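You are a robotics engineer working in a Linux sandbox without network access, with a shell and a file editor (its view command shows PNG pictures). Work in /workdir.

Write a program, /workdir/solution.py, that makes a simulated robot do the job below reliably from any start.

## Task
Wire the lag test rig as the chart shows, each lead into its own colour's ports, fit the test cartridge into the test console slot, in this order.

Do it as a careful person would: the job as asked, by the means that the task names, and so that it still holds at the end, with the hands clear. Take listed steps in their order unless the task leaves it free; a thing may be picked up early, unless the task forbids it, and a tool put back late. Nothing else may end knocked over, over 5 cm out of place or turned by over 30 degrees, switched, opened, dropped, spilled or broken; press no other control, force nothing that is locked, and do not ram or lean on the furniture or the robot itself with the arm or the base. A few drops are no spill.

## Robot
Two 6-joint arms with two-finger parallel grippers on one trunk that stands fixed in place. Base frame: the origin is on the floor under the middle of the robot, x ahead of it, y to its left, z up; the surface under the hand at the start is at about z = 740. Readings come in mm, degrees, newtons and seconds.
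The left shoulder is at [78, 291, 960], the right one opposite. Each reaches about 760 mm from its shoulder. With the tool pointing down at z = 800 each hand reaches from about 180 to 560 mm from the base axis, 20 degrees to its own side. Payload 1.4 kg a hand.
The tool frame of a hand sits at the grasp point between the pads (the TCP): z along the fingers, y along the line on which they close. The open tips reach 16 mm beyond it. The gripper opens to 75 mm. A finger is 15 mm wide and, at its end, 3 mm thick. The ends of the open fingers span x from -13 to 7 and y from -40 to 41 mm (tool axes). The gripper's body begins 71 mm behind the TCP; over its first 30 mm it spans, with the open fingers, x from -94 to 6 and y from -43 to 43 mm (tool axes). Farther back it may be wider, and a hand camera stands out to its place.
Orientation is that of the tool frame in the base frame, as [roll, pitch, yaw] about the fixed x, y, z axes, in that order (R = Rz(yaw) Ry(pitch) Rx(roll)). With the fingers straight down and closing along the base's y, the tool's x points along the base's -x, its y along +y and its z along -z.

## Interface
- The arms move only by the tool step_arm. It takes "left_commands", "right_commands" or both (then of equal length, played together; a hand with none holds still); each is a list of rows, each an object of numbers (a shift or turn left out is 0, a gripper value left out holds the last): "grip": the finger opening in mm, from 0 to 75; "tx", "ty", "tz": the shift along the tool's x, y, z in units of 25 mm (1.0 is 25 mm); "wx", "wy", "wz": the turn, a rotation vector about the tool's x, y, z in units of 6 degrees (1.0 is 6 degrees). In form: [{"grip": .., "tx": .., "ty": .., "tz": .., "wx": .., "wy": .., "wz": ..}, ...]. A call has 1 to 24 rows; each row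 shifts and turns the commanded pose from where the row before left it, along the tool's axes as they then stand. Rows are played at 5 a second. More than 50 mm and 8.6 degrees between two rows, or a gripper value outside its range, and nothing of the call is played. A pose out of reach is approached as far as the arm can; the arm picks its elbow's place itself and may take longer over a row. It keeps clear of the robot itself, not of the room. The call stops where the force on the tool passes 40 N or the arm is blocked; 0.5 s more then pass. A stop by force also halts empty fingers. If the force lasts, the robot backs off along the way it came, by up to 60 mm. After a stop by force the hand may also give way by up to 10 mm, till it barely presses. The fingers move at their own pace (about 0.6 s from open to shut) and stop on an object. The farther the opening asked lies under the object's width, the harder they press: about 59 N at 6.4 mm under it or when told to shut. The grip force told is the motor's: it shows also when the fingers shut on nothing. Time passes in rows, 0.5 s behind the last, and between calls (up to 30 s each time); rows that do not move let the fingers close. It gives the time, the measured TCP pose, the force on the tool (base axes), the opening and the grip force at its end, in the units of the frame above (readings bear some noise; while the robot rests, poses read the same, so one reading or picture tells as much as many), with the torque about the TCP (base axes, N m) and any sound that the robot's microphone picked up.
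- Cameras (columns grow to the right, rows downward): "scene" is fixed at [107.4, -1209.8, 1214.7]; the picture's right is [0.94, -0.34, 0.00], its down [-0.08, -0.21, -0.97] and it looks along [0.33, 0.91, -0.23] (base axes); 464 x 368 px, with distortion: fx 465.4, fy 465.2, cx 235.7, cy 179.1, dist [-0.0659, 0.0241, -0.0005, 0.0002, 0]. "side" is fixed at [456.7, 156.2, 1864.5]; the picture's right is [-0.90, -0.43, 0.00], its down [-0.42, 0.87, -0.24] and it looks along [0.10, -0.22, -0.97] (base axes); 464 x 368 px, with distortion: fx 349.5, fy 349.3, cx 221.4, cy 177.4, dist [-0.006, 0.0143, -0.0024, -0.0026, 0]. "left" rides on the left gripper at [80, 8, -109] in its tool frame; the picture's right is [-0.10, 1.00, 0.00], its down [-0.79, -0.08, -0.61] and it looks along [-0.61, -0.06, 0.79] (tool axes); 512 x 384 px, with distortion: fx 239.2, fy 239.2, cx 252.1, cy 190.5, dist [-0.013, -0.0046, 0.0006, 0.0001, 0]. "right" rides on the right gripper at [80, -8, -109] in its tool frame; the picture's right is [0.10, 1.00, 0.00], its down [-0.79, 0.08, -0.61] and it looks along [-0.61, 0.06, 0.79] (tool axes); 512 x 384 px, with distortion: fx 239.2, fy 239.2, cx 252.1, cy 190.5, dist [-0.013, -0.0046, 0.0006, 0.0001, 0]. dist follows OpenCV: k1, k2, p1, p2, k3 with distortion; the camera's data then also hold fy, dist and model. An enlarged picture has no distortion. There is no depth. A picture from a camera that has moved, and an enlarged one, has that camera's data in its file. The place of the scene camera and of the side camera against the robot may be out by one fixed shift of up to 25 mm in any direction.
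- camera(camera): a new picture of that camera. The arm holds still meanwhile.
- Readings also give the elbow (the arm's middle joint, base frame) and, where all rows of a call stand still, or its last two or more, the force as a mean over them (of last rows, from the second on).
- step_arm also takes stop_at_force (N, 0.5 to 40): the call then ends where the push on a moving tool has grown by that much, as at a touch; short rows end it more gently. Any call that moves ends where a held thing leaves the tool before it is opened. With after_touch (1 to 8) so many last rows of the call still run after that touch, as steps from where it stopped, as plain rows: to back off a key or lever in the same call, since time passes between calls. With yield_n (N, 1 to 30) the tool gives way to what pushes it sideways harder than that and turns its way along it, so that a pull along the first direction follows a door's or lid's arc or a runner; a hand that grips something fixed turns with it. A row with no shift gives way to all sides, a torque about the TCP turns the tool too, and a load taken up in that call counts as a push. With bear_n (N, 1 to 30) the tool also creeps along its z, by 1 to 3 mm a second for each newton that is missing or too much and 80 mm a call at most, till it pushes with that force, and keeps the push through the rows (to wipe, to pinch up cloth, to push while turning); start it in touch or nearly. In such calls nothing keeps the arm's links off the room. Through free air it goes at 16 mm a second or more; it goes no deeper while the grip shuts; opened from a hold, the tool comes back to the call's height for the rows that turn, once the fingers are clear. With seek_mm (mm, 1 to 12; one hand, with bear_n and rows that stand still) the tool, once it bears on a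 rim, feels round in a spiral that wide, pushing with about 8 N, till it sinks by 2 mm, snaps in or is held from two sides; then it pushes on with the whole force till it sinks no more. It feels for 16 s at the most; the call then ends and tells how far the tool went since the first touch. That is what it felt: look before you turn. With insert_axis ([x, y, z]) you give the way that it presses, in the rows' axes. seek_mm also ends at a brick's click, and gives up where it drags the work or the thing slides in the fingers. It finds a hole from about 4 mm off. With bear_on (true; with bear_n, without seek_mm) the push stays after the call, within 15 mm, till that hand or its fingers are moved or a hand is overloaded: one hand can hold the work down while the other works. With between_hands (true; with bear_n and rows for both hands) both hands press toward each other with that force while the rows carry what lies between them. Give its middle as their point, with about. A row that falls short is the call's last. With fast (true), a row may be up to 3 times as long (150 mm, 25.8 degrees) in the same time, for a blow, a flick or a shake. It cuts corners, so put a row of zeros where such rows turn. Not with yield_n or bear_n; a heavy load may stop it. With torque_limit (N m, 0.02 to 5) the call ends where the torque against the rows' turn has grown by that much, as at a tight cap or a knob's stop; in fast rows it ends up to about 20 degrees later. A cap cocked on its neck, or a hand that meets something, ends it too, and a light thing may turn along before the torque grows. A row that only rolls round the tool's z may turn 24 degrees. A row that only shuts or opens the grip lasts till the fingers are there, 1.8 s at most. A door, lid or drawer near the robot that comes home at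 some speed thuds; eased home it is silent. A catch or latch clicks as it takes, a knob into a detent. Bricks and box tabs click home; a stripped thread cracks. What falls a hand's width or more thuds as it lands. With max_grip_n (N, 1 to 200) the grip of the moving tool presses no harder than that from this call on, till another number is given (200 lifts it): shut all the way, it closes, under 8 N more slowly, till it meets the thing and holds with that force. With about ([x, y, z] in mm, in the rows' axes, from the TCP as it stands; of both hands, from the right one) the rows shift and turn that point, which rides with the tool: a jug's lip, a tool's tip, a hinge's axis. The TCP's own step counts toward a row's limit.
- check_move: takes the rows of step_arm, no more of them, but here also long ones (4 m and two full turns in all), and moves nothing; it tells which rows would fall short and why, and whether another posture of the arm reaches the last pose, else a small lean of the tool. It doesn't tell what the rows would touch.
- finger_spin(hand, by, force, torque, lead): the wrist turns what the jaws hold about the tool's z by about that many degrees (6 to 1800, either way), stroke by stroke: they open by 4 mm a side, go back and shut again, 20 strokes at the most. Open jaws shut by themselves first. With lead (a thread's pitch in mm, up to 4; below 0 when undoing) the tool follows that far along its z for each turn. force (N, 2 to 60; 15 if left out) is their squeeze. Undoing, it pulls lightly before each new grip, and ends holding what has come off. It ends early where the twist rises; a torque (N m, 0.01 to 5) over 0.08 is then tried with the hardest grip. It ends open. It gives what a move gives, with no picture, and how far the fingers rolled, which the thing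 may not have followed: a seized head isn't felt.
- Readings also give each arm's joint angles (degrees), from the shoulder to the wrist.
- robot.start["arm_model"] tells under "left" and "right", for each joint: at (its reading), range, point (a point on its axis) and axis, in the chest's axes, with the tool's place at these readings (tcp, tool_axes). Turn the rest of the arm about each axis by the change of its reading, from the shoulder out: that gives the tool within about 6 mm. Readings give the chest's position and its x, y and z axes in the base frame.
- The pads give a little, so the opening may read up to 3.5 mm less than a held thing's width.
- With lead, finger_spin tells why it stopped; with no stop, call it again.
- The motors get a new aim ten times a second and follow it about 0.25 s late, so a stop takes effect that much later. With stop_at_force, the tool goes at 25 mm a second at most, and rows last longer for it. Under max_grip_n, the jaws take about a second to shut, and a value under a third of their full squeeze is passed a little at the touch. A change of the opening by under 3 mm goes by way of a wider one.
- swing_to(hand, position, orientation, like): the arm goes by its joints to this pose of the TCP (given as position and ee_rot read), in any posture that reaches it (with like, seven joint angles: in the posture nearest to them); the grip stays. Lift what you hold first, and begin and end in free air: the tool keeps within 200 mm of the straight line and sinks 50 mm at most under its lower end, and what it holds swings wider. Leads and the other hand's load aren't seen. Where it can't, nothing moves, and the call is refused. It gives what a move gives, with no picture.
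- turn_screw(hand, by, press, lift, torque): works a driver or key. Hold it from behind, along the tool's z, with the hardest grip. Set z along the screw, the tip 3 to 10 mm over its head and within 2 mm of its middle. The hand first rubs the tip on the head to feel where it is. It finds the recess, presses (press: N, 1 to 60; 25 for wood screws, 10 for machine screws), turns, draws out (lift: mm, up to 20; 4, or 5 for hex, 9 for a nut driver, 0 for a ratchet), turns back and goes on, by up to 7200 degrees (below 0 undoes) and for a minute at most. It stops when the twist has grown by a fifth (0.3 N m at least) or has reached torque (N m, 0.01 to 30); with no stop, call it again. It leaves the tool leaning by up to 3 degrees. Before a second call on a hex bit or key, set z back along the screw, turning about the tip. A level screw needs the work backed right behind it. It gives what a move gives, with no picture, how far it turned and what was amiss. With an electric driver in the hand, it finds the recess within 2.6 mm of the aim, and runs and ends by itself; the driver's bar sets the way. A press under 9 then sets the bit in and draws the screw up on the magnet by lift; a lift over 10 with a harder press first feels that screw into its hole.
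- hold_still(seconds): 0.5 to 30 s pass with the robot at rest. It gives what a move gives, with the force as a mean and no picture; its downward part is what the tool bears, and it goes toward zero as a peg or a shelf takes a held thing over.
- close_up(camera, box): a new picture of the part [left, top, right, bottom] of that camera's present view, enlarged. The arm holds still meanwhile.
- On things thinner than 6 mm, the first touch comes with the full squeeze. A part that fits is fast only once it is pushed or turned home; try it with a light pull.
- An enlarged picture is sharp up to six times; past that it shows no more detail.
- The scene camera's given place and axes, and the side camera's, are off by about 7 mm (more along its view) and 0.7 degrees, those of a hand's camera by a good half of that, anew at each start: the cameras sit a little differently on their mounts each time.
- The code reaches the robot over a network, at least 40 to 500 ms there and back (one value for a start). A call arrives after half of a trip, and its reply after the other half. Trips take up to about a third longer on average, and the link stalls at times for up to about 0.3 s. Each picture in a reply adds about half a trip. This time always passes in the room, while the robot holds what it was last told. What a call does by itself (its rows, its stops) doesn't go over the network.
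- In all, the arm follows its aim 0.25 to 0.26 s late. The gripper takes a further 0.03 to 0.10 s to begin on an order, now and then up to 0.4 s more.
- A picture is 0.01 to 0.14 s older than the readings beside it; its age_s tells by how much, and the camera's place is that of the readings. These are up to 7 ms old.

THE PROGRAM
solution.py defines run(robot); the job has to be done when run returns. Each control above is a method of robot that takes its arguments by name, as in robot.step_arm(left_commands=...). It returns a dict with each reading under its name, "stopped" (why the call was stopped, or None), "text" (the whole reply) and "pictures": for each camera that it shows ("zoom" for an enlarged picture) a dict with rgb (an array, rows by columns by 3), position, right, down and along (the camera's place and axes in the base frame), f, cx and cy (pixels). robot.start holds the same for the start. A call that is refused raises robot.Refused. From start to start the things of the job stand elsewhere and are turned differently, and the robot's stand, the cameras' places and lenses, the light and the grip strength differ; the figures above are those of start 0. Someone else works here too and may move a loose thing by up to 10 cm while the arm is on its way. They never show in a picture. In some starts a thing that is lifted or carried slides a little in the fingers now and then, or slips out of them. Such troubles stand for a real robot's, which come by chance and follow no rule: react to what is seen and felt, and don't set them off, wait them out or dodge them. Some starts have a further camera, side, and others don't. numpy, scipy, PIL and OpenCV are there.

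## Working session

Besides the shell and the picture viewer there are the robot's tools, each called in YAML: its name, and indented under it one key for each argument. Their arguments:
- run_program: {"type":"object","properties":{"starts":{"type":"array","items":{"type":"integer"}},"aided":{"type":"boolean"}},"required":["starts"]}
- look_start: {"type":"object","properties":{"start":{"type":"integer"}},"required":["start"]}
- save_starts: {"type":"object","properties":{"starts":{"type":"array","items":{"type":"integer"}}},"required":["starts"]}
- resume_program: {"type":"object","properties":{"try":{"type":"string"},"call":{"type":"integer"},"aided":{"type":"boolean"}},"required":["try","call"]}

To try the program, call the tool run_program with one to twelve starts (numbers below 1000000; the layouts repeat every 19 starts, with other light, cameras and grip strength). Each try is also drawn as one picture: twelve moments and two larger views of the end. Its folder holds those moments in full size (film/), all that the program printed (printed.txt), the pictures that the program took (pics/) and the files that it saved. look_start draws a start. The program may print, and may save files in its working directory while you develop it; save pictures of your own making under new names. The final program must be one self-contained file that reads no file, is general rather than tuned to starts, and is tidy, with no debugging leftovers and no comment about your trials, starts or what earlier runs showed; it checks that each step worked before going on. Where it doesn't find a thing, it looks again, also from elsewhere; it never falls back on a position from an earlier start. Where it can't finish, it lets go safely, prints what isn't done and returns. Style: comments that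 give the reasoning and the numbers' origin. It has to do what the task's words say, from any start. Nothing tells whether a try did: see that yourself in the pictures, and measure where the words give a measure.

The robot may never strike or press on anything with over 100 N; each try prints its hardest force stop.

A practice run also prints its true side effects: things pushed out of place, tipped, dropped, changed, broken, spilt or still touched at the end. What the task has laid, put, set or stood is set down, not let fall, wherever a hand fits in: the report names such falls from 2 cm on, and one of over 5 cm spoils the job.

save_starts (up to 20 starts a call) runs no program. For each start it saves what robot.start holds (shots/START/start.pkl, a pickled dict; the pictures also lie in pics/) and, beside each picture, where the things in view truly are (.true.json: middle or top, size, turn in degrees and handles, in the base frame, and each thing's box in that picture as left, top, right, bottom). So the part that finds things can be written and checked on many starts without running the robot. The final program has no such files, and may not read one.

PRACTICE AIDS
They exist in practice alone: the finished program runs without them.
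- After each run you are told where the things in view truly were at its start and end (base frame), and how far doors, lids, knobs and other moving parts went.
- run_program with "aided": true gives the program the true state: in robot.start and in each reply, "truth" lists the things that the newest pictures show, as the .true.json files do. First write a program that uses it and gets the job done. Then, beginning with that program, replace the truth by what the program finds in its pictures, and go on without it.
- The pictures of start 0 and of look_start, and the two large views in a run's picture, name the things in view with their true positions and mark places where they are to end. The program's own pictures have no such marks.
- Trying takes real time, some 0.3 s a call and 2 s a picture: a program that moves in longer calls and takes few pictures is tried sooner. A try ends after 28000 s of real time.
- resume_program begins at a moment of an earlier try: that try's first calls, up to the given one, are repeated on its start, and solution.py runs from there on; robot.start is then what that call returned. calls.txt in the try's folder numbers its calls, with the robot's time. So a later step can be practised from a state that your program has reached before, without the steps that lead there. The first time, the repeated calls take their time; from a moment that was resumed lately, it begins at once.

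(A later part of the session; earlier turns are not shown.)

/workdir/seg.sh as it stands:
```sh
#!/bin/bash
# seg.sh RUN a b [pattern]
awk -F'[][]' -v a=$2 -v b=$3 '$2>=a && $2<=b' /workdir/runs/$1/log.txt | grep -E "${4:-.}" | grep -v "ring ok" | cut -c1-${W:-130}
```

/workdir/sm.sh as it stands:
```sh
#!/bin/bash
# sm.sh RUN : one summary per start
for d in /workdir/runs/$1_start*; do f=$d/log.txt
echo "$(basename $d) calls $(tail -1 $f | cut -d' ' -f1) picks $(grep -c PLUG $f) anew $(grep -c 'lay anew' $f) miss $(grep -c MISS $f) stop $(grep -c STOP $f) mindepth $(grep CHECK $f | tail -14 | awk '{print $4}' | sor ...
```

run_program:
  starts: [1000,1003,1004,1005,1006,1007,1008,1009,1010,1011,1012,1013]

```text
start 1000: the program ran to its end; ended at 1192 s after 724 calls; force stops 0; side effects: none; picture: runs/028_start1000/film.png
truly, at the start (base frame, mm): yellow lead middle [268.0, 214.0, 743.0]; yellow plug middle [377.0, 250.0, 746.0], turned -83.0 degrees; yellow plug middle [382.0, 205.0, 746.0], turned -83.0 degrees; white lead middle [259.0, 296.0, 743.0]; white plug middle [362.0, 347.0, 746.0], turned -75.0 degrees; white plug middle [373.0, 302.0, 746.0], turned -75.0 degrees; green lead middle [268.0, 95.0, 743.0]; green plug middle [381.0, 79.0, 746.0], turned -110.0 degrees; green plug middle [365.0, 35.0, 746.0], turned -110.0 degrees; blue lead middle [348.0, 143.0, 743.0]; blue plug middle [462.0, 140.0, 746.0], turned -103.0 degrees; blue plug middle [452.0, 95.0, 746.0], turned -103.0 degrees; red lead middle [284.0, -9.0, 743.0]; red plug middle [397.0, -28.0, 746.0], turned -111.0 degrees; red plug middle [380.0, -71.0, 746.0], turned -111.0 degrees; black lead middle [357.0, -341.0, 743.0]
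truly, at the end (base frame, mm): yellow lead middle [390.0, 325.0, 757.0]; yellow plug middle [498.0, 388.0, 770.0], turned -90.0 degrees; yellow plug middle [497.0, 253.0, 770.0], turned -91.0 degrees; white lead middle [391.0, 282.0, 754.0]; white plug middle [498.0, 352.0, 770.0], turned -91.0 degrees; white plug middle [498.0, 219.0, 770.0], turned -90.0 degrees; green lead middle [392.0, 88.0, 757.0]; green plug middle [498.0, 169.0, 770.0], turned -90.0 degrees; green plug middle [498.0, 31.0, 770.0], turned -90.0 degrees; blue lead middle [392.0, 71.0, 756.0]; blue plug middle [498.0, 135.0, 770.0], turned -90.0 degrees; blue plug middle [498.0, -3.0, 770.0], turned -90.0 degrees; red lead middle [390.0, 33.0, 759.0]; red plug middle [498.0, 101.0, 770.0], turned -90.0 degrees; red plug middle [497.0, -37.0, 770.0], turned -89.0 degrees; black lead middle [389.0, -154.0, 757.0]
All leads are wired and the cartridge is fitted.

start 1003: the program ran to its end; ended at 1144 s after 618 calls; force stops 0; side effects: none; picture: runs/028_start1003/film.png
truly, at the start (base frame, mm): yellow lead middle [364.0, 214.0, 743.0]; yellow plug middle [473.0, 250.0, 746.0], turned -83.0 degrees; yellow plug middle [478.0, 204.0, 746.0], turned -83.0 degrees; white lead middle [385.0, 340.0, 743.0]; white plug middle [498.0, 355.0, 746.0], turned -94.0 degrees; white plug middle [495.0, 309.0, 746.0], turned -94.0 degrees; green lead middle [315.0, 45.0, 744.0]; green plug middle [421.0, 89.0, 746.0], turned -85.0 degrees; green plug middle [431.0, 33.0, 746.0], turned -80.0 degrees; blue lead middle [373.0, 145.0, 743.0]; blue plug middle [484.0, 172.0, 746.0], turned -88.0 degrees; blue plug middle [485.0, 126.0, 746.0], turned -88.0 degrees; red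 lead middle [395.0, 79.0, 743.0]; red plug middle [511.0, 79.0, 746.0], turned -104.0 degrees; red plug middle [498.0, 35.0, 746.0], turned -97.0 degrees; black lead middle [242.0, -293.0, 742.0]
truly, at the end (base frame, mm): yellow lead middle [442.0, 308.0, 758.0]; yellow plug middle [548.0, 388.0, 770.0], turned -90.0 degrees; yellow plug middle [548.0, 253.0, 770.0], turned -90.0 degrees; white lead middle [441.0, 291.0, 756.0]; white plug middle [548.0, 352.0, 770.0], turned -91.0 degrees; white plug middle [548.0, 219.0, 770.0], turned -90.0 degrees; green lead middle [442.0, 87.0, 756.0]; green plug middle [548.0, 169.0, 769.0], turned -89.0 degrees; green plug middle [548.0, 31.0, 770.0], turned -90.0 degrees; blue lead middle [441.0, 73.0, 757.0]; blue plug middle [548.0, 135.0, 770.0], turned -90.0 degrees; blue plug middle [548.0, -3.0, 770.0], turned -90.0 degrees; red lead middle [440.0, 34.0, 757.0]; red plug middle [548.0, 101.0, 770.0], turned -90.0 degrees; red plug middle [548.0, -37.0, 770.0], turned -90.0 degrees; black lead middle [439.0, -154.0, 757.0]
next_plug: the fingers have shut beside the black lead, or on more than it
All leads are wired and the cartridge is fitted.

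start 1004: the program ran to its end; ended at 943 s after 628 calls; force stops 0; side effects: none; picture: runs/028_start1004/film.png
truly, at the start (base frame, mm): yellow lead middle [341.0, 240.0, 743.0]; yellow plug middle [450.0, 276.0, 746.0], turned -83.0 degrees; yellow plug middle [455.0, 230.0, 746.0], turned -83.0 degrees; white lead middle [307.0, 316.0, 743.0]; white plug middle [414.0, 356.0, 746.0], turned -81.0 degrees; white plug middle [421.0, 310.0, 746.0], turned -81.0 degrees; green lead middle [256.0, 15.0, 743.0]; green plug middle [358.0, 67.0, 746.0], turned -74.0 degrees; green plug middle [371.0, 20.0, 746.0], turned -76.0 degrees; blue lead middle [330.0, 167.0, 743.0]; blue plug middle [443.0, 183.0, 746.0], turned -93.0 degrees; blue plug middle [441.0, 137.0, 746.0], turned -93.0 degrees; red lead middle [346.0, 71.0, 743.0]; red plug middle [459.0, 55.0, 746.0], turned -110.0 degrees; red plug middle [444.0, 12.0, 746.0], turned -110.0 degrees; black lead middle [281.0, -234.0, 743.0]
truly, at the end (base frame, mm): yellow lead middle [392.0, 309.0, 757.0]; yellow plug middle [498.0, 388.0, 770.0], turned -90.0 degrees; yellow plug middle [498.0, 253.0, 770.0], turned -89.0 degrees; white lead middle [391.0, 292.0, 756.0]; white plug middle [498.0, 352.0, 770.0], turned -91.0 degrees; white plug middle [497.0, 219.0, 770.0], turned -90.0 degrees; green lead middle [392.0, 94.0, 757.0]; green plug middle [498.0, 169.0, 770.0], turned -90.0 degrees; green plug middle [498.0, 31.0, 770.0], turned -91.0 degrees; blue lead middle [393.0, 78.0, 757.0]; blue plug middle [498.0, 135.0, 770.0], turned -90.0 degrees; blue plug middle [498.0, -3.0, 770.0], turned -91.0 degrees; red lead middle [391.0, 30.0, 755.0]; red plug middle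 [498.0, 101.0, 770.0], turned -90.0 degrees; red plug middle [498.0, -37.0, 770.0], turned -90.0 degrees; black lead middle [389.0, -167.0, 757.0]
All leads are wired and the cartridge is fitted.

start 1005: the program ran to its end; ended at 857 s after 566 calls; force stops 0; side effects: none; picture: runs/028_start1005/film.png
truly, at the start (base frame, mm): yellow lead middle [272.0, 215.0, 743.0]; yellow plug middle [387.0, 215.0, 746.0], turned -102.0 degrees; yellow plug middle [377.0, 170.0, 746.0], turned -102.0 degrees; white lead middle [306.0, 324.0, 743.0]; white plug middle [418.0, 301.0, 746.0], turned -113.0 degrees; white plug middle [400.0, 259.0, 746.0], turned -113.0 degrees; green lead middle [332.0, -66.0, 743.0]; green plug middle [416.0, 12.0, 746.0], turned -58.0 degrees; green plug middle [440.0, -28.0, 746.0], turned -60.0 degrees; blue lead middle [273.0, 41.0, 743.0]; blue plug middle [364.0, 109.0, 746.0], turned -65.0 degrees; blue plug middle [384.0, 68.0, 746.0], turned -65.0 degrees; red lead middle [278.0, -122.0, 744.0]; red plug middle [369.0, -53.0, 746.0], turned -60.0 degrees; red plug middle [388.0, -93.0, 746.0], turned -65.0 degrees; black lead middle [329.0, -196.0, 747.0]
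truly, at the end (base frame, mm): yellow lead middle [391.0, 265.0, 757.0]; yellow plug middle [498.0, 338.0, 770.0], turned -90.0 degrees; yellow plug middle [498.0, 203.0, 770.0], turned -89.0 degrees; white lead middle [392.0, 248.0, 755.0]; white plug middle [498.0, 302.0, 770.0], turned -90.0 degrees; white plug middle [498.0, 169.0, 770.0], turned -90.0 degrees; green lead middle [392.0, 40.0, 755.0]; green plug middle [498.0, 119.0, 770.0], turned -89.0 degrees; green plug middle [498.0, -19.0, 770.0], turned -90.0 degrees; blue lead middle [392.0, 26.0, 758.0]; blue plug middle [498.0, 85.0, 770.0], turned -91.0 degrees; blue plug middle [498.0, -53.0, 770.0], turned -91.0 degrees; red lead middle [392.0, -27.0, 755.0]; red plug middle [498.0, 51.0, 770.0], turned -89.0 degrees; red plug middle [498.0, -87.0, 770.0], turned -90.0 degrees; black lead middle [401.0, -227.0, 765.0]
All leads are wired and the cartridge is fitted.

start 1006: the program ran to its end; ended at 1281 s after 816 calls; force stops 0; side effects: none; picture: runs/028_start1006/film.png
truly, at the start (base frame, mm): yellow lead middle [394.0, 154.0, 743.0]; yellow plug middle [500.0, 197.0, 746.0], turned -79.0 degrees; yellow plug middle [508.0, 152.0, 746.0], turned -79.0 degrees; white lead middle [383.0, 333.0, 743.0]; white plug middle [500.0, 323.0, 746.0], turned -124.0 degrees; white plug middle [474.0, 286.0, 746.0], turned -124.0 degrees; green lead middle [357.0, -3.0, 744.0]; green plug middle [466.0, 8.0, 746.0], turned -97.0 degrees; green plug middle [472.0, -34.0, 746.0], turned -96.0 degrees; blue lead middle [361.0, 52.0, 744.0]; blue plug middle [474.0, 100.0, 746.0], turned -75.0 degrees; blue plug middle [463.0, 62.0, 746.0], turned -66.0 degrees; red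 lead middle [314.0, -128.0, 743.0]; red plug middle [415.0, -75.0, 746.0], turned -74.0 degrees; red plug middle [428.0, -119.0, 746.0], turned -74.0 degrees; black lead middle [387.0, -323.0, 743.0]
truly, at the end (base frame, mm): yellow lead middle [452.0, 260.0, 759.0]; yellow plug middle [548.0, 203.0, 770.0], turned -89.0 degrees; yellow plug middle [548.0, 338.0, 770.0], turned -89.0 degrees; white lead middle [443.0, 222.0, 756.0]; white plug middle [548.0, 302.0, 770.0], turned -90.0 degrees; white plug middle [548.0, 169.0, 770.0], turned -90.0 degrees; green lead middle [441.0, 52.0, 756.0]; green plug middle [548.0, 119.0, 770.0], turned -90.0 degrees; green plug middle [548.0, -19.0, 770.0], turned -90.0 degrees; blue lead middle [441.0, 15.0, 756.0]; blue plug middle [548.0, 85.0, 770.0], turned -90.0 degrees; blue plug middle [548.0, -53.0, 770.0], turned -90.0 degrees; red lead middle [441.0, -16.0, 756.0]; red plug middle [548.0, 51.0, 770.0], turned -90.0 degrees; red plug middle [548.0, -87.0, 770.0], turned -90.0 degrees; black lead middle [438.0, -205.0, 756.0]
next_plug: the fingers have shut beside the purple lead, or on more than it
next_plug: the fingers have shut beside the green lead, or on more than it
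All leads are wired and the cartridge is fitted.

start 1007: the program ran to its end; ended at 961 s after 596 calls; force stops 0; side effects: none; picture: runs/028_start1007/film.png
truly, at the start (base frame, mm): yellow lead middle [377.0, 153.0, 743.0]; yellow plug middle [491.0, 167.0, 746.0], turned -95.0 degrees; yellow plug middle [487.0, 121.0, 746.0], turned -95.0 degrees; white lead middle [371.0, 224.0, 743.0]; white plug middle [483.0, 251.0, 746.0], turned -88.0 degrees; white plug middle [484.0, 205.0, 746.0], turned -88.0 degrees; green lead middle [341.0, -64.0, 743.0]; green plug middle [452.0, -37.0, 746.0], turned -88.0 degrees; green plug middle [453.0, -83.0, 746.0], turned -88.0 degrees; blue lead middle [329.0, 40.0, 743.0]; blue plug middle [443.0, 50.0, 746.0], turned -96.0 degrees; blue plug middle [437.0, 5.0, 746.0], turned -96.0 degrees; red lead middle [289.0, -178.0, 743.0]; red plug middle [397.0, -139.0, 746.0], turned -82.0 degrees; red plug middle [403.0, -185.0, 746.0], turned -82.0 degrees; black lead middle [360.0, -364.0, 743.0]
truly, at the end (base frame, mm): yellow lead middle [442.0, 209.0, 758.0]; yellow plug middle [548.0, 288.0, 770.0], turned -90.0 degrees; yellow plug middle [548.0, 153.0, 770.0], turned -90.0 degrees; white lead middle [441.0, 191.0, 756.0]; white plug middle [547.0, 252.0, 770.0], turned -90.0 degrees; white plug middle [548.0, 119.0, 770.0], turned -90.0 degrees; green lead middle [441.0, -5.0, 756.0]; green plug middle [548.0, 69.0, 770.0], turned -89.0 degrees; green plug middle [548.0, -69.0, 770.0], turned -91.0 degrees; blue lead middle [442.0, -22.0, 755.0]; blue plug middle [548.0, 35.0, 770.0], turned -90.0 degrees; blue plug middle [548.0, -103.0, 770.0], turned -91.0 degrees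; red lead middle [441.0, -66.0, 758.0]; red plug middle [548.0, 1.0, 770.0], turned -90.0 degrees; red plug middle [548.0, -137.0, 770.0], turned -90.0 degrees; black lead middle [439.0, -260.0, 756.0]
All leads are wired and the cartridge is fitted.

start 1008: the program ran to its end; ended at 1219 s after 608 calls; force stops 0; side effects: none; picture: runs/028_start1008/film.png
truly, at the start (base frame, mm): yellow lead middle [363.0, 225.0, 743.0]; yellow plug middle [478.0, 224.0, 746.0], turned -102.0 degrees; yellow plug middle [468.0, 179.0, 746.0], turned -102.0 degrees; white lead middle [385.0, 330.0, 743.0]; white plug middle [482.0, 387.0, 746.0], turned -70.0 degrees; white plug middle [498.0, 344.0, 746.0], turned -70.0 degrees; green lead middle [308.0, 5.0, 745.0]; green plug middle [421.0, 25.0, 746.0], turned -84.0 degrees; green plug middle [418.0, -16.0, 746.0], turned -95.0 degrees; blue lead middle [390.0, 22.0, 744.0]; blue plug middle [488.0, 79.0, 746.0], turned -72.0 degrees; blue plug middle [505.0, 36.0, 746.0], turned -73.0 degrees; red lead middle [272.0, -57.0, 743.0]; red plug middle [384.0, -74.0, 746.0], turned -107.0 degrees; red plug middle [371.0, -115.0, 746.0], turned -110.0 degrees; black lead middle [252.0, -216.0, 743.0]
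truly, at the end (base frame, mm): yellow lead middle [440.0, 267.0, 756.0]; yellow plug middle [547.0, 338.0, 770.0], turned -90.0 degrees; yellow plug middle [548.0, 203.0, 770.0], turned -89.0 degrees; white lead middle [443.0, 250.0, 755.0]; white plug middle [548.0, 302.0, 770.0], turned -90.0 degrees; white plug middle [548.0, 169.0, 770.0], turned -90.0 degrees; green lead middle [441.0, 51.0, 757.0]; green plug middle [548.0, 119.0, 770.0], turned -90.0 degrees; green plug middle [548.0, -19.0, 770.0], turned -90.0 degrees; blue lead middle [441.0, 13.0, 755.0]; blue plug middle [548.0, 85.0, 770.0], turned -89.0 degrees; blue plug middle [548.0, -53.0, 770.0], turned -91.0 degrees; red lead middle [441.0, -16.0, 757.0]; red plug middle [548.0, 51.0, 770.0], turned -90.0 degrees; red plug middle [548.0, -87.0, 770.0], turned -90.0 degrees; black lead middle [439.0, -202.0, 756.0]
All leads are wired and the cartridge is fitted.

start 1009: the program ran to its end; ended at 1660 s after 1053 calls; force stops 0; side effects: none; picture: runs/028_start1009/film.png
truly, at the start (base frame, mm): yellow lead middle [367.0, 194.0, 743.0]; yellow plug middle [479.0, 217.0, 746.0], turned -90.0 degrees; yellow plug middle [479.0, 171.0, 746.0], turned -90.0 degrees; white lead middle [403.0, 440.0, 738.0]; white plug middle [508.0, 393.0, 746.0], turned -126.0 degrees; white plug middle [480.0, 356.0, 746.0], turned -127.0 degrees; green lead middle [329.0, 43.0, 743.0]; green plug middle [443.0, 33.0, 746.0], turned -106.0 degrees; green plug middle [430.0, -11.0, 746.0], turned -106.0 degrees; blue lead middle [305.0, 133.0, 743.0]; blue plug middle [419.0, 130.0, 746.0], turned -103.0 degrees; blue plug middle [409.0, 85.0, 746.0], turned -103.0 degrees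; red lead middle [357.0, -122.0, 744.0]; red plug middle [454.0, -65.0, 746.0], turned -71.0 degrees; red plug middle [469.0, -108.0, 746.0], turned -71.0 degrees; black lead middle [411.0, -368.0, 743.0]
truly, at the end (base frame, mm): yellow lead middle [443.0, 258.0, 757.0]; yellow plug middle [548.0, 338.0, 770.0], turned -90.0 degrees; yellow plug middle [548.0, 203.0, 770.0], turned -90.0 degrees; white lead middle [440.0, 241.0, 756.0]; white plug middle [548.0, 302.0, 770.0], turned -91.0 degrees; white plug middle [548.0, 169.0, 770.0], turned -90.0 degrees; green lead middle [442.0, 43.0, 755.0]; green plug middle [548.0, 119.0, 770.0], turned -89.0 degrees; green plug middle [548.0, -19.0, 770.0], turned -90.0 degrees; blue lead middle [442.0, 29.0, 758.0]; blue plug middle [548.0, 85.0, 770.0], turned -90.0 degrees; blue plug middle [547.0, -53.0, 770.0], turned -90.0 degrees; red lead middle [465.0, -54.0, 759.0]; red plug middle [548.0, 51.0, 770.0], turned -89.0 degrees; red plug middle [547.0, -87.0, 770.0], turned -90.0 degrees; black lead middle [439.0, -204.0, 754.0]
next_plug: the fingers have shut beside the red lead, or on more than it
next_plug: the fingers have shut beside the red lead, or on more than it
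fit: the cartridge does not show in the slot
fit: the cartridge is not to be seen
fit: the cartridge is not to be seen
fit: the cartridge is not to be seen
fit: the cartridge is not to be seen
fit: the cartridge is not to be seen
Not done: the cartridge in its slot

start 1010: the program ran to its end; ended at 1020 s after 606 calls; force stops 0; side effects: none; picture: runs/028_start1010/film.png
truly, at the start (base frame, mm): yellow lead middle [322.0, 145.0, 743.0]; yellow plug middle [418.0, 207.0, 746.0], turned -69.0 degrees; yellow plug middle [435.0, 164.0, 746.0], turned -69.0 degrees; white lead middle [349.0, 359.0, 743.0]; white plug middle [455.0, 316.0, 746.0], turned -124.0 degrees; white plug middle [429.0, 278.0, 746.0], turned -124.0 degrees; green lead middle [350.0, -4.0, 744.0]; green plug middle [461.0, 12.0, 746.0], turned -89.0 degrees; green plug middle [463.0, -32.0, 746.0], turned -94.0 degrees; blue lead middle [398.0, 37.0, 743.0]; blue plug middle [496.0, 97.0, 746.0], turned -70.0 degrees; blue plug middle [511.0, 52.0, 746.0], turned -71.0 degrees; red lead middle [391.0, -86.0, 743.0]; red plug middle [503.0, -64.0, 746.0], turned -91.0 degrees; red plug middle [502.0, -110.0, 746.0], turned -91.0 degrees; black lead middle [386.0, -292.0, 743.0]
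truly, at the end (base frame, mm): yellow lead middle [441.0, 262.0, 757.0]; yellow plug middle [548.0, 338.0, 770.0], turned -91.0 degrees; yellow plug middle [548.0, 203.0, 770.0], turned -90.0 degrees; white lead middle [442.0, 247.0, 755.0]; white plug middle [548.0, 302.0, 770.0], turned -90.0 degrees; white plug middle [548.0, 169.0, 770.0], turned -90.0 degrees; green lead middle [441.0, 39.0, 757.0]; green plug middle [548.0, 119.0, 770.0], turned -89.0 degrees; green plug middle [548.0, -19.0, 770.0], turned -89.0 degrees; blue lead middle [442.0, 22.0, 756.0]; blue plug middle [548.0, 85.0, 770.0], turned -90.0 degrees; blue plug middle [548.0, -53.0, 770.0], turned -91.0 degrees; red lead middle [440.0, -15.0, 757.0]; red plug middle [548.0, 51.0, 770.0], turned -91.0 degrees; red plug middle [548.0, -87.0, 769.0], turned -90.0 degrees; black lead middle [439.0, -211.0, 756.0]
All leads are wired and the cartridge is fitted.

start 1011: the program ran to its end; ended at 1047 s after 605 calls; force stops 0; side effects: none; picture: runs/028_start1011/film.png
truly, at the start (base frame, mm): yellow lead middle [345.0, 174.0, 743.0]; yellow plug middle [454.0, 208.0, 746.0], turned -85.0 degrees; yellow plug middle [458.0, 162.0, 746.0], turned -85.0 degrees; white lead middle [364.0, 293.0, 743.0]; white plug middle [480.0, 304.0, 746.0], turned -102.0 degrees; white plug middle [471.0, 259.0, 746.0], turned -102.0 degrees; green lead middle [355.0, -45.0, 744.0]; green plug middle [465.0, 8.0, 746.0], turned -69.0 degrees; green plug middle [463.0, -45.0, 746.0], turned -75.0 degrees; blue lead middle [367.0, 60.0, 743.0]; blue plug middle [464.0, 120.0, 746.0], turned -69.0 degrees; blue plug middle [480.0, 77.0, 746.0], turned -69.0 degrees;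 red lead middle [303.0, -114.0, 743.0]; red plug middle [396.0, -47.0, 746.0], turned -71.0 degrees; red plug middle [419.0, -99.0, 746.0], turned -69.0 degrees; black lead middle [403.0, -374.0, 743.0]
truly, at the end (base frame, mm): yellow lead middle [441.0, 264.0, 757.0]; yellow plug middle [548.0, 338.0, 770.0], turned -90.0 degrees; yellow plug middle [548.0, 203.0, 770.0], turned -90.0 degrees; white lead middle [442.0, 246.0, 755.0]; white plug middle [548.0, 302.0, 770.0], turned -90.0 degrees; white plug middle [548.0, 169.0, 770.0], turned -90.0 degrees; green lead middle [441.0, 44.0, 757.0]; green plug middle [548.0, 119.0, 770.0], turned -89.0 degrees; green plug middle [548.0, -19.0, 770.0], turned -91.0 degrees; blue lead middle [442.0, 27.0, 755.0]; blue plug middle [548.0, 85.0, 770.0], turned -90.0 degrees; blue plug middle [548.0, -53.0, 770.0], turned -91.0 degrees; red lead middle [441.0, -15.0, 757.0]; red plug middle [548.0, 51.0, 770.0], turned -90.0 degrees; red plug middle [548.0, -87.0, 770.0], turned -91.0 degrees; black lead middle [440.0, -197.0, 755.0]
All leads are wired and the cartridge is fitted.

start 1012: the program ran to its end; ended at 1208 s after 836 calls; force stops 0; side effects: none; picture: runs/028_start1012/film.png
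truly, at the start (base frame, mm): yellow lead middle [334.0, 267.0, 743.0]; yellow plug middle [448.0, 274.0, 746.0], turned -98.0 degrees; yellow plug middle [441.0, 228.0, 746.0], turned -98.0 degrees; white lead middle [371.0, 330.0, 745.0]; white plug middle [440.0, 425.0, 746.0], turned -65.0 degrees; white plug middle [459.0, 383.0, 746.0], turned -65.0 degrees; green lead middle [331.0, 36.0, 744.0]; green plug middle [430.0, 83.0, 746.0], turned -79.0 degrees; green plug middle [448.0, 45.0, 746.0], turned -77.0 degrees; blue lead middle [324.0, 176.0, 743.0]; blue plug middle [439.0, 172.0, 746.0], turned -104.0 degrees; blue plug middle [428.0, 127.0, 746.0], turned -104.0 degrees; red lead middle [350.0, 22.0, 745.0]; red plug middle [460.0, -10.0, 746.0], turned -115.0 degrees; red plug middle [442.0, -46.0, 746.0], turned -118.0 degrees; black lead middle [350.0, -284.0, 743.0]
truly, at the end (base frame, mm): yellow lead middle [402.0, 292.0, 754.0]; yellow plug middle [498.0, 388.0, 770.0], turned -89.0 degrees; yellow plug middle [497.0, 253.0, 770.0], turned -91.0 degrees; white lead middle [391.0, 281.0, 754.0]; white plug middle [497.0, 352.0, 770.0], turned -90.0 degrees; white plug middle [497.0, 219.0, 770.0], turned -90.0 degrees; green lead middle [393.0, 92.0, 755.0]; green plug middle [497.0, 169.0, 770.0], turned -89.0 degrees; green plug middle [498.0, 31.0, 770.0], turned -90.0 degrees; blue lead middle [390.0, 71.0, 757.0]; blue plug middle [497.0, 135.0, 770.0], turned -90.0 degrees; blue plug middle [498.0, -3.0, 770.0], turned -91.0 degrees; red lead middle [390.0, 31.0, 756.0]; red plug middle [498.0, 101.0, 770.0], turned -89.0 degrees; red plug middle [497.0, -37.0, 770.0], turned -90.0 degrees; black lead middle [391.0, -170.0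, 755.0]
All leads are wired and the cartridge is fitted.

start 1013: the program ran to its end; ended at 1429 s after 724 calls; force stops 0; side effects: none; picture: runs/028_start1013/film.png
truly, at the start (base frame, mm): yellow lead middle [351.0, 206.0, 744.0]; yellow plug middle [463.0, 223.0, 746.0], turned -92.0 degrees; yellow plug middle [463.0, 179.0, 746.0], turned -93.0 degrees; white lead middle [359.0, 258.0, 744.0]; white plug middle [468.0, 305.0, 746.0], turned -73.0 degrees; white plug middle [466.0, 266.0, 746.0], turned -70.0 degrees; green lead middle [321.0, 39.0, 743.0]; green plug middle [434.0, 25.0, 746.0], turned -109.0 degrees; green plug middle [420.0, -19.0, 746.0], turned -109.0 degrees; blue lead middle [406.0, 110.0, 743.0]; blue plug middle [518.0, 134.0, 746.0], turned -90.0 degrees; blue plug middle [518.0, 88.0, 746.0], turned -90.0 degrees; red lead middle [276.0, -112.0, 743.0]; red plug middle [387.0, -82.0, 746.0], turned -86.0 degrees; red plug middle [390.0, -127.0, 746.0], turned -86.0 degrees; black lead middle [293.0, -331.0, 743.0]
truly, at the end (base frame, mm): yellow lead middle [442.0, 267.0, 757.0]; yellow plug middle [548.0, 338.0, 770.0], turned -90.0 degrees; yellow plug middle [548.0, 203.0, 770.0], turned -90.0 degrees; white lead middle [454.0, 239.0, 761.0]; white plug middle [548.0, 302.0, 770.0], turned 90.0 degrees; white plug middle [548.0, 169.0, 770.0], turned 90.0 degrees; green lead middle [441.0, 44.0, 757.0]; green plug middle [548.0, 119.0, 770.0], turned -89.0 degrees; green plug middle [548.0, -19.0, 770.0], turned -90.0 degrees; blue lead middle [442.0, 29.0, 755.0]; blue plug middle [548.0, 85.0, 770.0], turned -90.0 degrees; blue plug middle [547.0, -53.0, 770.0], turned -91.0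 degrees; red lead middle [441.0, -14.0, 757.0]; red plug middle [548.0, 51.0, 770.0], turned -90.0 degrees; red plug middle [548.0, -87.0, 770.0], turned -91.0 degrees; black lead middle [439.0, -211.0, 756.0]
All leads are wired and the cartridge is fitted.
```

```bash
cd /workdir; ./sm.sh 028; for d in runs/028*; do echo -n "$(grep -c "SOUND heard snap" $d/log.txt) "; done; echo; grep -h SOUND runs/028*/log.txt | awk '{print $4,$5,$6}' | sort | uniq -c
```

```text
028_start1000 calls [724] picks 22 anew 8 miss 3 stop 0 mindepth 13.19 | 
028_start1003 calls [618] picks 16 anew 1 miss 1 stop 0 mindepth 13.15 | [214] shut beside black lead 
028_start1004 calls [628] picks 17 anew 3 miss 0 stop 0 mindepth 12.88 | 
028_start1005 calls [566] picks 16 anew 2 miss 0 stop 0 mindepth 13.4 | 
028_start1006 calls [816] picks 23 anew 7 miss 1 stop 0 mindepth 13.49 | [367] shut beside purple lead [551] shut beside green lead 
028_start1007 calls [596] picks 16 anew 2 miss 0 stop 0 mindepth 12.91 | 
028_start1008 calls [608] picks 16 anew 2 miss 2 stop 0 mindepth 13.04 | 
028_start1009 calls [1053] picks 29 anew 11 miss 1 stop 0 mindepth 12.72 | [462] shut beside red lead [602] shut beside red lead [966] fit cartridge does not show in slot [983] fit cartridge is not to be seen [1000] fit cartridge is not to be seen [1017] fit cartridge is not to be seen [1034] fit cartridge is not to be seen [1051] fit cartridge is not to be seen 
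028_start1010 calls [606] picks 16 anew 2 miss 3 stop 0 mindepth 13.16 | 
028_start1011 calls [605] picks 17 anew 3 miss 0 stop 0 mindepth 13.52 | 
028_start1012 calls [836] picks 23 anew 9 miss 13 stop 0 mindepth 12.76 | 
028_start1013 calls [724] picks 21 anew 7 miss 1 stop 0 mindepth 12.71 | 
15 15 15 15 15 15 15 14 15 15 15 15 
    179 snap  
```

```bash
cd /workdir && W=170 ./seg.sh 028_start1009 925 990; cat src/r_fit.py
```

```text
[928]   align [-2.07  0.74] 0.78 214.59
[928]   align [-0.3  0.3] 0.75 184.36
[928]   align [-1.69  0.62] 0.74 217.4
[928]   port 7 [13.9   0.28 -0.05] 0.96 1.0
[928] CHECK 7 13.9
[928]   port 8 [12.75  0.16  0.17] 0.98 1.0
[928] CHECK 8 12.75
[928]   port 9 [12.72  0.36 -0.18] 0.96 1.0
[928] CHECK 9 12.72
[928] CKPT
[935]   align [-0.15  0.73] 0.77 216.21
[935]   align [2.36 1.03] 0.77 181.01
[935]   align [ 2.19 -0.31] 0.75 216.99
[935]   port 4 [14.1   0.02 -0.2 ] 0.96 1.0
[935] CHECK 4 14.1
[935]   port 5 [13.38  0.21  0.08] 0.94 1.0
[935] CHECK 5 13.38
[935]   port 6 [13.91 -0.21 -0.08] 0.98 1.0
[935] CHECK 6 13.91
[935] CKPT
[941]   align [-1.17  0.44] 0.75 129.32
[941]   align [2.16 0.14] 0.74 103.12
[941]   align [1.25 0.  ] 0.75 157.87
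[941]   port 0 [14.06  0.63 -0.3 ] 0.97 1.0
[941] CHECK 0 14.06
[941]   port 1 [13.67  0.77 -0.58] 0.96 0.51
[941] CHECK 1 13.67
[941]   port 2 [13.81  0.29  0.13] 0.97 1.0
[941] CHECK 2 13.81
[941]   port 3 [13.18  0.37  0.03] 0.96 0.52
[941] CHECK 3 13.18
[944] standing [-0.08 -2.4  -0.31  0.25] 0.73
[945]   settle [0.2  0.23 0.3 ] [ 0.13 -0.23 -0.13]
[947] took 15.2 [ 0.61  0.    2.11  0.    0.12 -0.  ]
[949] carried [ 0.21  0.22  1.39  0.14  0.2  -0.11] 0.84 [0.21 0.17 0.69 0.11 0.26 0.25]
[949] CKPT
[949] enter 15.0
[952] carried [ 0.35  0.14  0.92  0.06  0.26 -0.08] 0.85 [0.21 0.17 0.69 0.1  0.26 0.25]
[952] slot [-0.37 -0.28  0.15] 0.78 [ 0.19 -4.19 11.51] 0.19 [  2.46  56.63  47.02  64.76  90.65 -89.3 ]
[952]   settle [ 3.53  4.08 -1.3 ] [ 0.45 -0.51 -0.1 ]
[953]    nudge [ 0.    0.47 -0.   -0.85  1.09  0.  ] [ 0.16  1.37  0.19 -0.64  1.45 -0.  ] [-0.09 -0.57 -0.3  -0.22 -0.12 -0.01]
[953]   settle [2.18 0.18 1.77] [-0.99 -1.43 -0.3 ]
[954]    nudge [ 0.   -1.11  0.   -0.31  0.    0.  ] [ 0.05 -1.59  0.59 -0.81 -0.09 -0.  ] [-0.09 -0.39 -0.39  0.05 -0.12 -0.01]
[954]   settle [-0.01  0.87 -0.42] [-0.89  0.32 -0.25]
[955]    nudge [0.   0.24 0.   0.   0.2  0.  ] [ 0.05 -0.02  0.08 -0.01  0.09 -0.  ] [-0.09 -0.39 -0.39  0.05 -0.12 -0.01]
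[955]   settle [ 0.15  1.28 -0.43] [-0.91  0.29 -0.21]
[956]    nudge [ 0.    0.23  0.    0.    0.31 -0.3 ] [-0.07  0.04 -0.08  0.1   0.19 -0.2 ] [-0.09 -0.39 -0.39  0.05 -0.12 -0.01]
[956]   settle [ 0.22 -0.19 -0.47] [-1.14  0.25 -0.14]
[959] carried [ 0.28  0.11  0.99  0.02  0.24 -0.06] 0.86 [0.21 0.17 0.68 0.1  0.26 0.25]
[959] slot [-0.19 -2.03  0.05] 0.78 [-0.02  2.73 -4.78] 0.38 [  2.62  58.81  46.62  64.09  92.43 -89.44]
[966]   align [-5.86 -5.86] 0.0 0.0
[966] seat [ 0.15 -0.16  8.33 -0.01 -3.11 -0.06] 0.3 [0.5  0.27 0.4  0.3  0.42 0.4 ]
[966] FAILED fit the cartridge does not show in the slot
[970] standing [-0.21 -0.12 -0.   -0.24] 0.0
[981]   label 0.13
[983] FAILED fit the cartridge is not to be seen
[987] standing [-0.51  0.16  0.01  0.02] 0.0
# ------------------------------------------------------------------------- fitting the cartridge
PAD_MIDDLE = np.array([-7.0, 0, 0])             # tool frame; it is put at CARRY_AT on the cartridge
CARRY_AT = (HEIGHT - 12) * Z


def carried(values):
    """Foot and axes, in the tool frame, of a cartridge that is that far off the intended hold."""
    axes = hand_axes(0).T @ rot(values[3:])
    return PAD_MIDDLE + hand_axes(0).T @ values[:3] - axes @ CARRY_AT, axes


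def carried_in(picture, values):
    foot, axes = carried(values)
    return picture.from_tool(foot), picture.tool @ axes


class Fitting:
    """The cartridge's way into the slot. The console is the leftmost casing: this is the left arm's work."""

    def __init__(self, place):
        self.place, self.rig, self.arm = place, place.rig, place.left
        self.hold = np.zeros(6)
        self.in_slot = self.home = False

    def pose_for(self, foot, axes):
        point, own = carried(self.hold)
        return putting(point, foot, axes @ own.T)

    def foot(self):
        return self.arm.where(carried(self.hold)[0])

    def see_standing(self):
        """With the hand over it, measure where the cartridge stands; returns whether it does."""
        place = self.place
        picture = place.zoom(self.arm, place.cartridge[:3] + 45 * Z, 2.5)
        fit = Fit([(picture, picture.clear(1))], standing, cartridge_outline, place.cartridge, [4, 4, 1, 4], 4)
        log("standing", fit.values - place.cartridge, fit.share())  # DEV
        # Against the dark floor only half of its outline shows; that will do if it is right where expected.
        stands = fit.share() > 0.42 + 0.13 * ramp(norm(fit.values - place.cartridge), 2, 5)
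        if stands:
            place.cartridge = fit.values
        return stands

    def go_over(self):
        place = self.place
        place.cartridge[3] = (place.cartridge[3] + 120) % 180 - 120     # both faces are alike
        origin, axes = standing(None, place.cartridge)
        place.travel(self.arm, self.pose_for(origin + 45 * Z, axes), grip=50)
        return self.see_standing()

    def see_hold(self, reach=4):
        picture = self.place.zoom(self.arm, self.arm.where(carried(self.hold)[0] + [25, 0, -15]), 3)
        picture.gap = THICKNESS
        view = [(picture, picture.clear(0.5))]
        fit = Fit(view, carried_in, cartridge_outline, self.hold, [3, 0.4, 1, 0.3, 0.3, 0.3], reach)
        if fit.share() < 0.6:                   # the light is poor, or it has slid or turned in the fingers
            slid = max((Fit(view, carried_in, cartridge_outline, self.hold + [x, 0, z, 0, 0, 0],
                            [3, 0.4, 3, 0.5, 3, 0.5], 4) for x in (-6, 0, 6) for z in (-6, 0)), key=Fit.share)
            fit = slid if slid.share() > fit.share() + 0.15 else fit
        log("carried", fit.values, fit.share(), fit.doubt)  # DEV
        if fit.share() < 0.3 or not self.place.has_cartridge(self.arm):
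            raise Failed("the cartridge does not show between the fingers")
        self.hold = fit.values
        return picture

    def take(self):
        place, arm = self.place, self.arm
        if place.has_cartridge(arm):            # after a failure: it may have slid in the fingers unseen
            self.set_down(place.cartridge)
        self.hold = np.zeros(6)
        if place.cartridge is None or not self.go_over():
            place.find_cartridge()
            if not self.go_over():
                raise Failed("the cartridge no longer shows where it stood")
        origin, axes = standing(None, place.cartridge)
        arm.move(self.pose_for(origin + 32 * Z, axes), self.pose_for(origin, axes), step=8, rest=3)
        arm.settle(PAD_MIDDLE, origin + CARRY_AT, axes @ hand_axes(0), 1.0, np.diag([0.3, 1, 0.2]) @ axes.T, 3)
        arm.play([], grip=THICKNESS + 6, rest=1)
        arm.grip(0)
        p, r = arm.pose()
        self.hold = np.r_[hand_axes(0) @ ((origin + CARRY_AT - p) @ r - PAD_MIDDLE),
                          rotvec(hand_axes(0) @ r.T @ axes)] * [1, 0, 1, 0, 1, 0]
        log("took", arm.gap, self.hold)  # DEV
        if not place.has_cartridge(arm):
            raise Failed("the fingers have not got the cartridge")
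        arm.shift(25 * Z, step=8)
        self.see_hold()

    def find_spot(self, plugs):
        """Where the leads of these plugs won't sweep the cartridge over as they are wired: on bare
        bench in the near left corner, or None if it is best off where it stands."""
        place, rig = self.place, self.rig
        # A loose lead reaches 200 mm behind its plugs. It swings sideways, and a little back, as they are turned.
        leads = np.array([plug[:3] - back * level(plug[3]) for plug in plugs for back in range(-30, 201, 10)]
                         + [rig.port(0) - 100 * X])
        swept = np.linspace(leads, leads - np.outer(rig.local(leads)[:, 1] + 110, [0.15, 1, 0]), 25).reshape(-1, 3)
        corner = rig.world([-270, 0, 0])
        place.face(self.arm, corner, 330)
        picture = place.zoom(self.arm, corner, 1.5)
        points = rig.world(grid(0 * X, X, np.arange(-344.0, -150, 2), Y, np.arange(-150.0, 92, 2)))
        bench = colour_maps(rig.balanced(picture), picture.focal[0] / 330)["bench"] * picture.clear(2)
        bench = np.pad(picture.sample(picture.project(points[1:-1, 1:-1]), bench) > 0.5, 1)
        x, y, _ = np.moveaxis(rig.local(points), -1, 0)
        here = place.cartridge[:3] + np.arange(-35, 36)[:, None] * level(place.cartridge[3])
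        blocks = place.room(*place.home_pose(0, np.zeros(5), -20), 22, 0) < 2
        options = [(-50 if blocks else plan_distance(here, swept).min(), None)]
        for crosswise in (0, 1):
            bare, clear = (ndimage.minimum_filter1d(distance, int(LENGTH - THICKNESS) // 2, crosswise)
                           for distance in (ndimage.distance_transform_edt(bench, 2), plan_distance(points, swept)))
            merit = np.minimum(clear, 70 - 20 * crosswise) + 1.2 * np.minimum(bare - 28, 0) + (y - x - 280) / 50
            # The hand's camera has to stay clear of the shelf post; crosswise it points right at it.
            merit[(bare < 16) | (x > -230) | (y < -70) | (y > (-16 if crosswise else 62))] = -99
            for row in np.argsort(-merit.max(1)):
                spot = np.r_[points[row, merit[row].argmax()], rig.pose[3] - 90 * crosswise]
                if self.arm.reaches(*self.pose_for(*standing(None, spot))):
                    options.append((merit[row].max(), spot))
                    break
            log("aside", rig.local(spot[:3]), np.array([o[0] for o in options]))  # DEV
        return max(options, key=lambda option: option[0])[1]

    def stand_aside(self, plugs):
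        """Carry the cartridge out of the leads' way, if need be."""
        if self.place.has_cartridge(self.arm):  # it did not get there, so it goes back
            return self.set_down(self.place.cartridge)
        self.place.find_cartridge()
        spot = self.find_spot(plugs)
        if spot is not None:
            self.take()
            self.set_down(spot)

    def set_down(self, spot):
        arm, (origin, axes) = self.arm, standing(None, spot)
        self.place.use(arm)
        over = np.r_[origin[:2], max(self.foot()[2], origin[2] + 25)]
        arm.move(self.pose_for(over, axes), self.pose_for(origin + 20 * Z, axes), step=20)
        self.see_hold()
        for height in (11, 4, -3):              # if it has slid down in the fingers, it lands early
            arm.move(self.pose_for(origin + height * Z, axes), step=3, rest=3)
            if self.foot()[2] > origin[2] + height + 7:
                break
        self.place.cartridge = np.r_[self.foot()[:2], spot[2:]]
        log("stood", self.foot() - origin)  # DEV
        arm.grip(50)
        arm.shift(48 * Z, step=12, rest=3)
        if not self.see_standing():
            raise Failed("the cartridge does not stand where it was put")

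    def off_slot(self):
        """From one picture that shows both: the foot's place from the middle of the slot's mouth."""
        picture = self.see_hold(2)
        foot, axes = carried_in(picture, self.hold)
        view = [(picture, picture.clear(0.7, [foot + CASE @ axes.T]))]
        fit = max((Fit(view, standing, slot_outline, np.r_[self.rig.world(SLOT_AT + x * X), self.rig.pose[3] + 90],
                       [2, 2, 0.5, 0.5], 2.5) for x in (-4, 0, 4)), key=Fit.share)
        log("slot", fit.values[:3] - self.rig.world(SLOT_AT), fit.share(), foot - fit.values[:3] - SLOT_RIM * Z, wrap(heading(axes[:, 0]) - fit.values[3] + 180), self.arm.q)  # DEV
        if fit.share() < 0.45:
            raise Failed("the slot does not show under the cartridge")
        return foot - fit.values[:3] - SLOT_RIM * Z

    def enter(self):
        """Set the foot into the slot. At the edge of reach the hand has to lean, and the cartridge with it."""
        rig, arm, shoulder = self.rig, self.arm, np.eye(6)[1]
        mouth = rig.world(SLOT_AT + SLOT_RIM * Z)
        for lean in np.arange(4, 16.1, 0.5):
            axes = rig.axes @ rot(-lean * Y) @ rot(-90 * Z)
            if arm.reaches(*self.pose_for(mouth + [4, 0, 8], axes)):
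                break
        log("enter", lean)  # DEV
        self.place.use(arm)
        arm.move(self.pose_for(np.r_[self.foot()[:2], mouth[2] + 20], arm.pose()[1] @ carried(self.hold)[1]),
                 self.pose_for(mouth + [-50, 0, 25], axes), step=25, rest=1)
        for _ in range(4):
            arm.move(self.pose_for(mouth + [0, 0, 18], axes), self.pose_for(mouth + [3, 0, 10], axes), step=7, rest=3)
            offset = self.off_slot()
            point, mouth = carried(self.hold)[0], self.foot() - offset
            # The shoulder alone swings it down exactly: 14 mm, and 1.5 degrees more to press with 4 N.
            lever = arm.jacobian(arm.q, point)[:3, 1]
            swing = unit(lever)
            arm.settle(point, mouth + X - 9 * swing, self.pose_for(mouth, axes)[1], 0.8,
                       np.eye(3) - 0.8 * np.outer(swing, swing), 6, 0.5)
            start, lead = arm.at_rest, (FRICTION[1] + 14 / norm(lever) + 1.5) * shoulder
            arm.heard = ""
            arm.play([start + share * lead for share in np.linspace(0.4, 1, 6)], rest=1)
            for size in (1.8, 3.0):
                # The rim's chamfer takes it from 3 mm off, if a dwindling wiggle overcomes the friction.
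                arm.play([start + lead + size * (1 - a / 15) * np.r_[0, 0, 0, np.cos(a), np.sin(a), np.sin(1.5 * a)]
                          for a in range(16)])
                offset = self.off_slot()
                if offset[2] < -3.5 and abs(offset[0]) < 2.5 and abs(offset[1]) < -0.7 * offset[2]:
                    return self.let_in(lean)
            arm.ease_to(start - 2 * shoulder)
            if offset[2] > 4.5:
                raise Failed("the cartridge lands sooner than it should")
        raise Failed("the cartridge does not enter the slot")

    def let_in(self, lean):
        """Loosen the grip while the wrist tips the cartridge upright, so that it slides down the slot."""
        arm = self.arm
        angle = CARRY_AT[2] * np.radians(lean) / norm(arm.jacobian(arm.q)[:3, 3])
        arm.ease_to(arm.at_rest - (angle + FRICTION[3]) * np.eye(6)[3])
        self.in_slot = True
        arm.grip(THICKNESS + 12)
        self.place.zoom(arm, arm.where(carried(self.hold)[0] + [25, 0, -15]), 3)  # DEV
        self.place.let_go(arm)

    def seat(self):
        """How high the cartridge's foot is over the slot's floor, seen from the front."""
        def seated(_, values):
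            return slot + values[:3], self.rig.axes @ rot(values[3:]) @ rot(90 * Z)

        place, slot = self.place, self.rig.world(SLOT_AT)
        place.face(self.arm, slot + 23 * Z, 230, tilt=58)
        picture = place.zoom(self.arm, slot + 13 * Z, 2.5)
        self.rig.align(picture, place.plugged)
        fit = max((Fit([(picture, picture.clear(1))], seated, cartridge_outline, [0, 0, z, 0, 0, 0],
                       [0.7, 1, 4, 2, 3, 0.5], 3) for z in (0, 4, 8)), key=Fit.share)
        log("seat", fit.values, fit.share(), fit.doubt)  # DEV
        if fit.share() < 0.5:
            self.in_slot = False
            raise Failed("the cartridge does not show in the slot")
        return fit.values[2]

    def press_home(self):
        """Press on its top with the shut fingers till it snaps in; before that it stands 1.4 mm higher."""
        arm, before = self.arm, self.seat()
        top = self.rig.world(SLOT_AT + (HEIGHT + before) * Z)
        for pitch in range(15, 60, 3):
            over, axes = putting(FINGERTIP, top + 20 * Z, hand_axes(pitch))
            if arm.reaches(over + 10 * X, axes):
                break
        arm.move((over - 70 * X, axes), (over, axes), grip=1, step=20, rest=3)
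        arm.move(putting(FINGERTIP, top, axes), step=5, rest=3)
        for force in (6, 10, 15, 20, 25):
            arm.ease_to(arm.pressing(FINGERTIP, -force * Z, 3, 1), rest=2)
            log("press", pitch, force, arm.where(FINGERTIP) - top, arm.heard, arm.force)  # DEV
            if "snap" in arm.heard and force >= 10:
                break
        arm.ease_to(arm.at_rest)
        arm.shift([-3, 0, 25], [-70, 0, 30], step=12)
        self.home = self.seat() < (2 if "snap" in arm.heard else min(before - 0.9, 1))
        if not self.home:
            raise Failed("the cartridge does not snap in")

    def fit(self):
        if not self.in_slot:
            self.take()
            ckpt(self, None)  # DEV
            self.enter()
        self.press_home()
```

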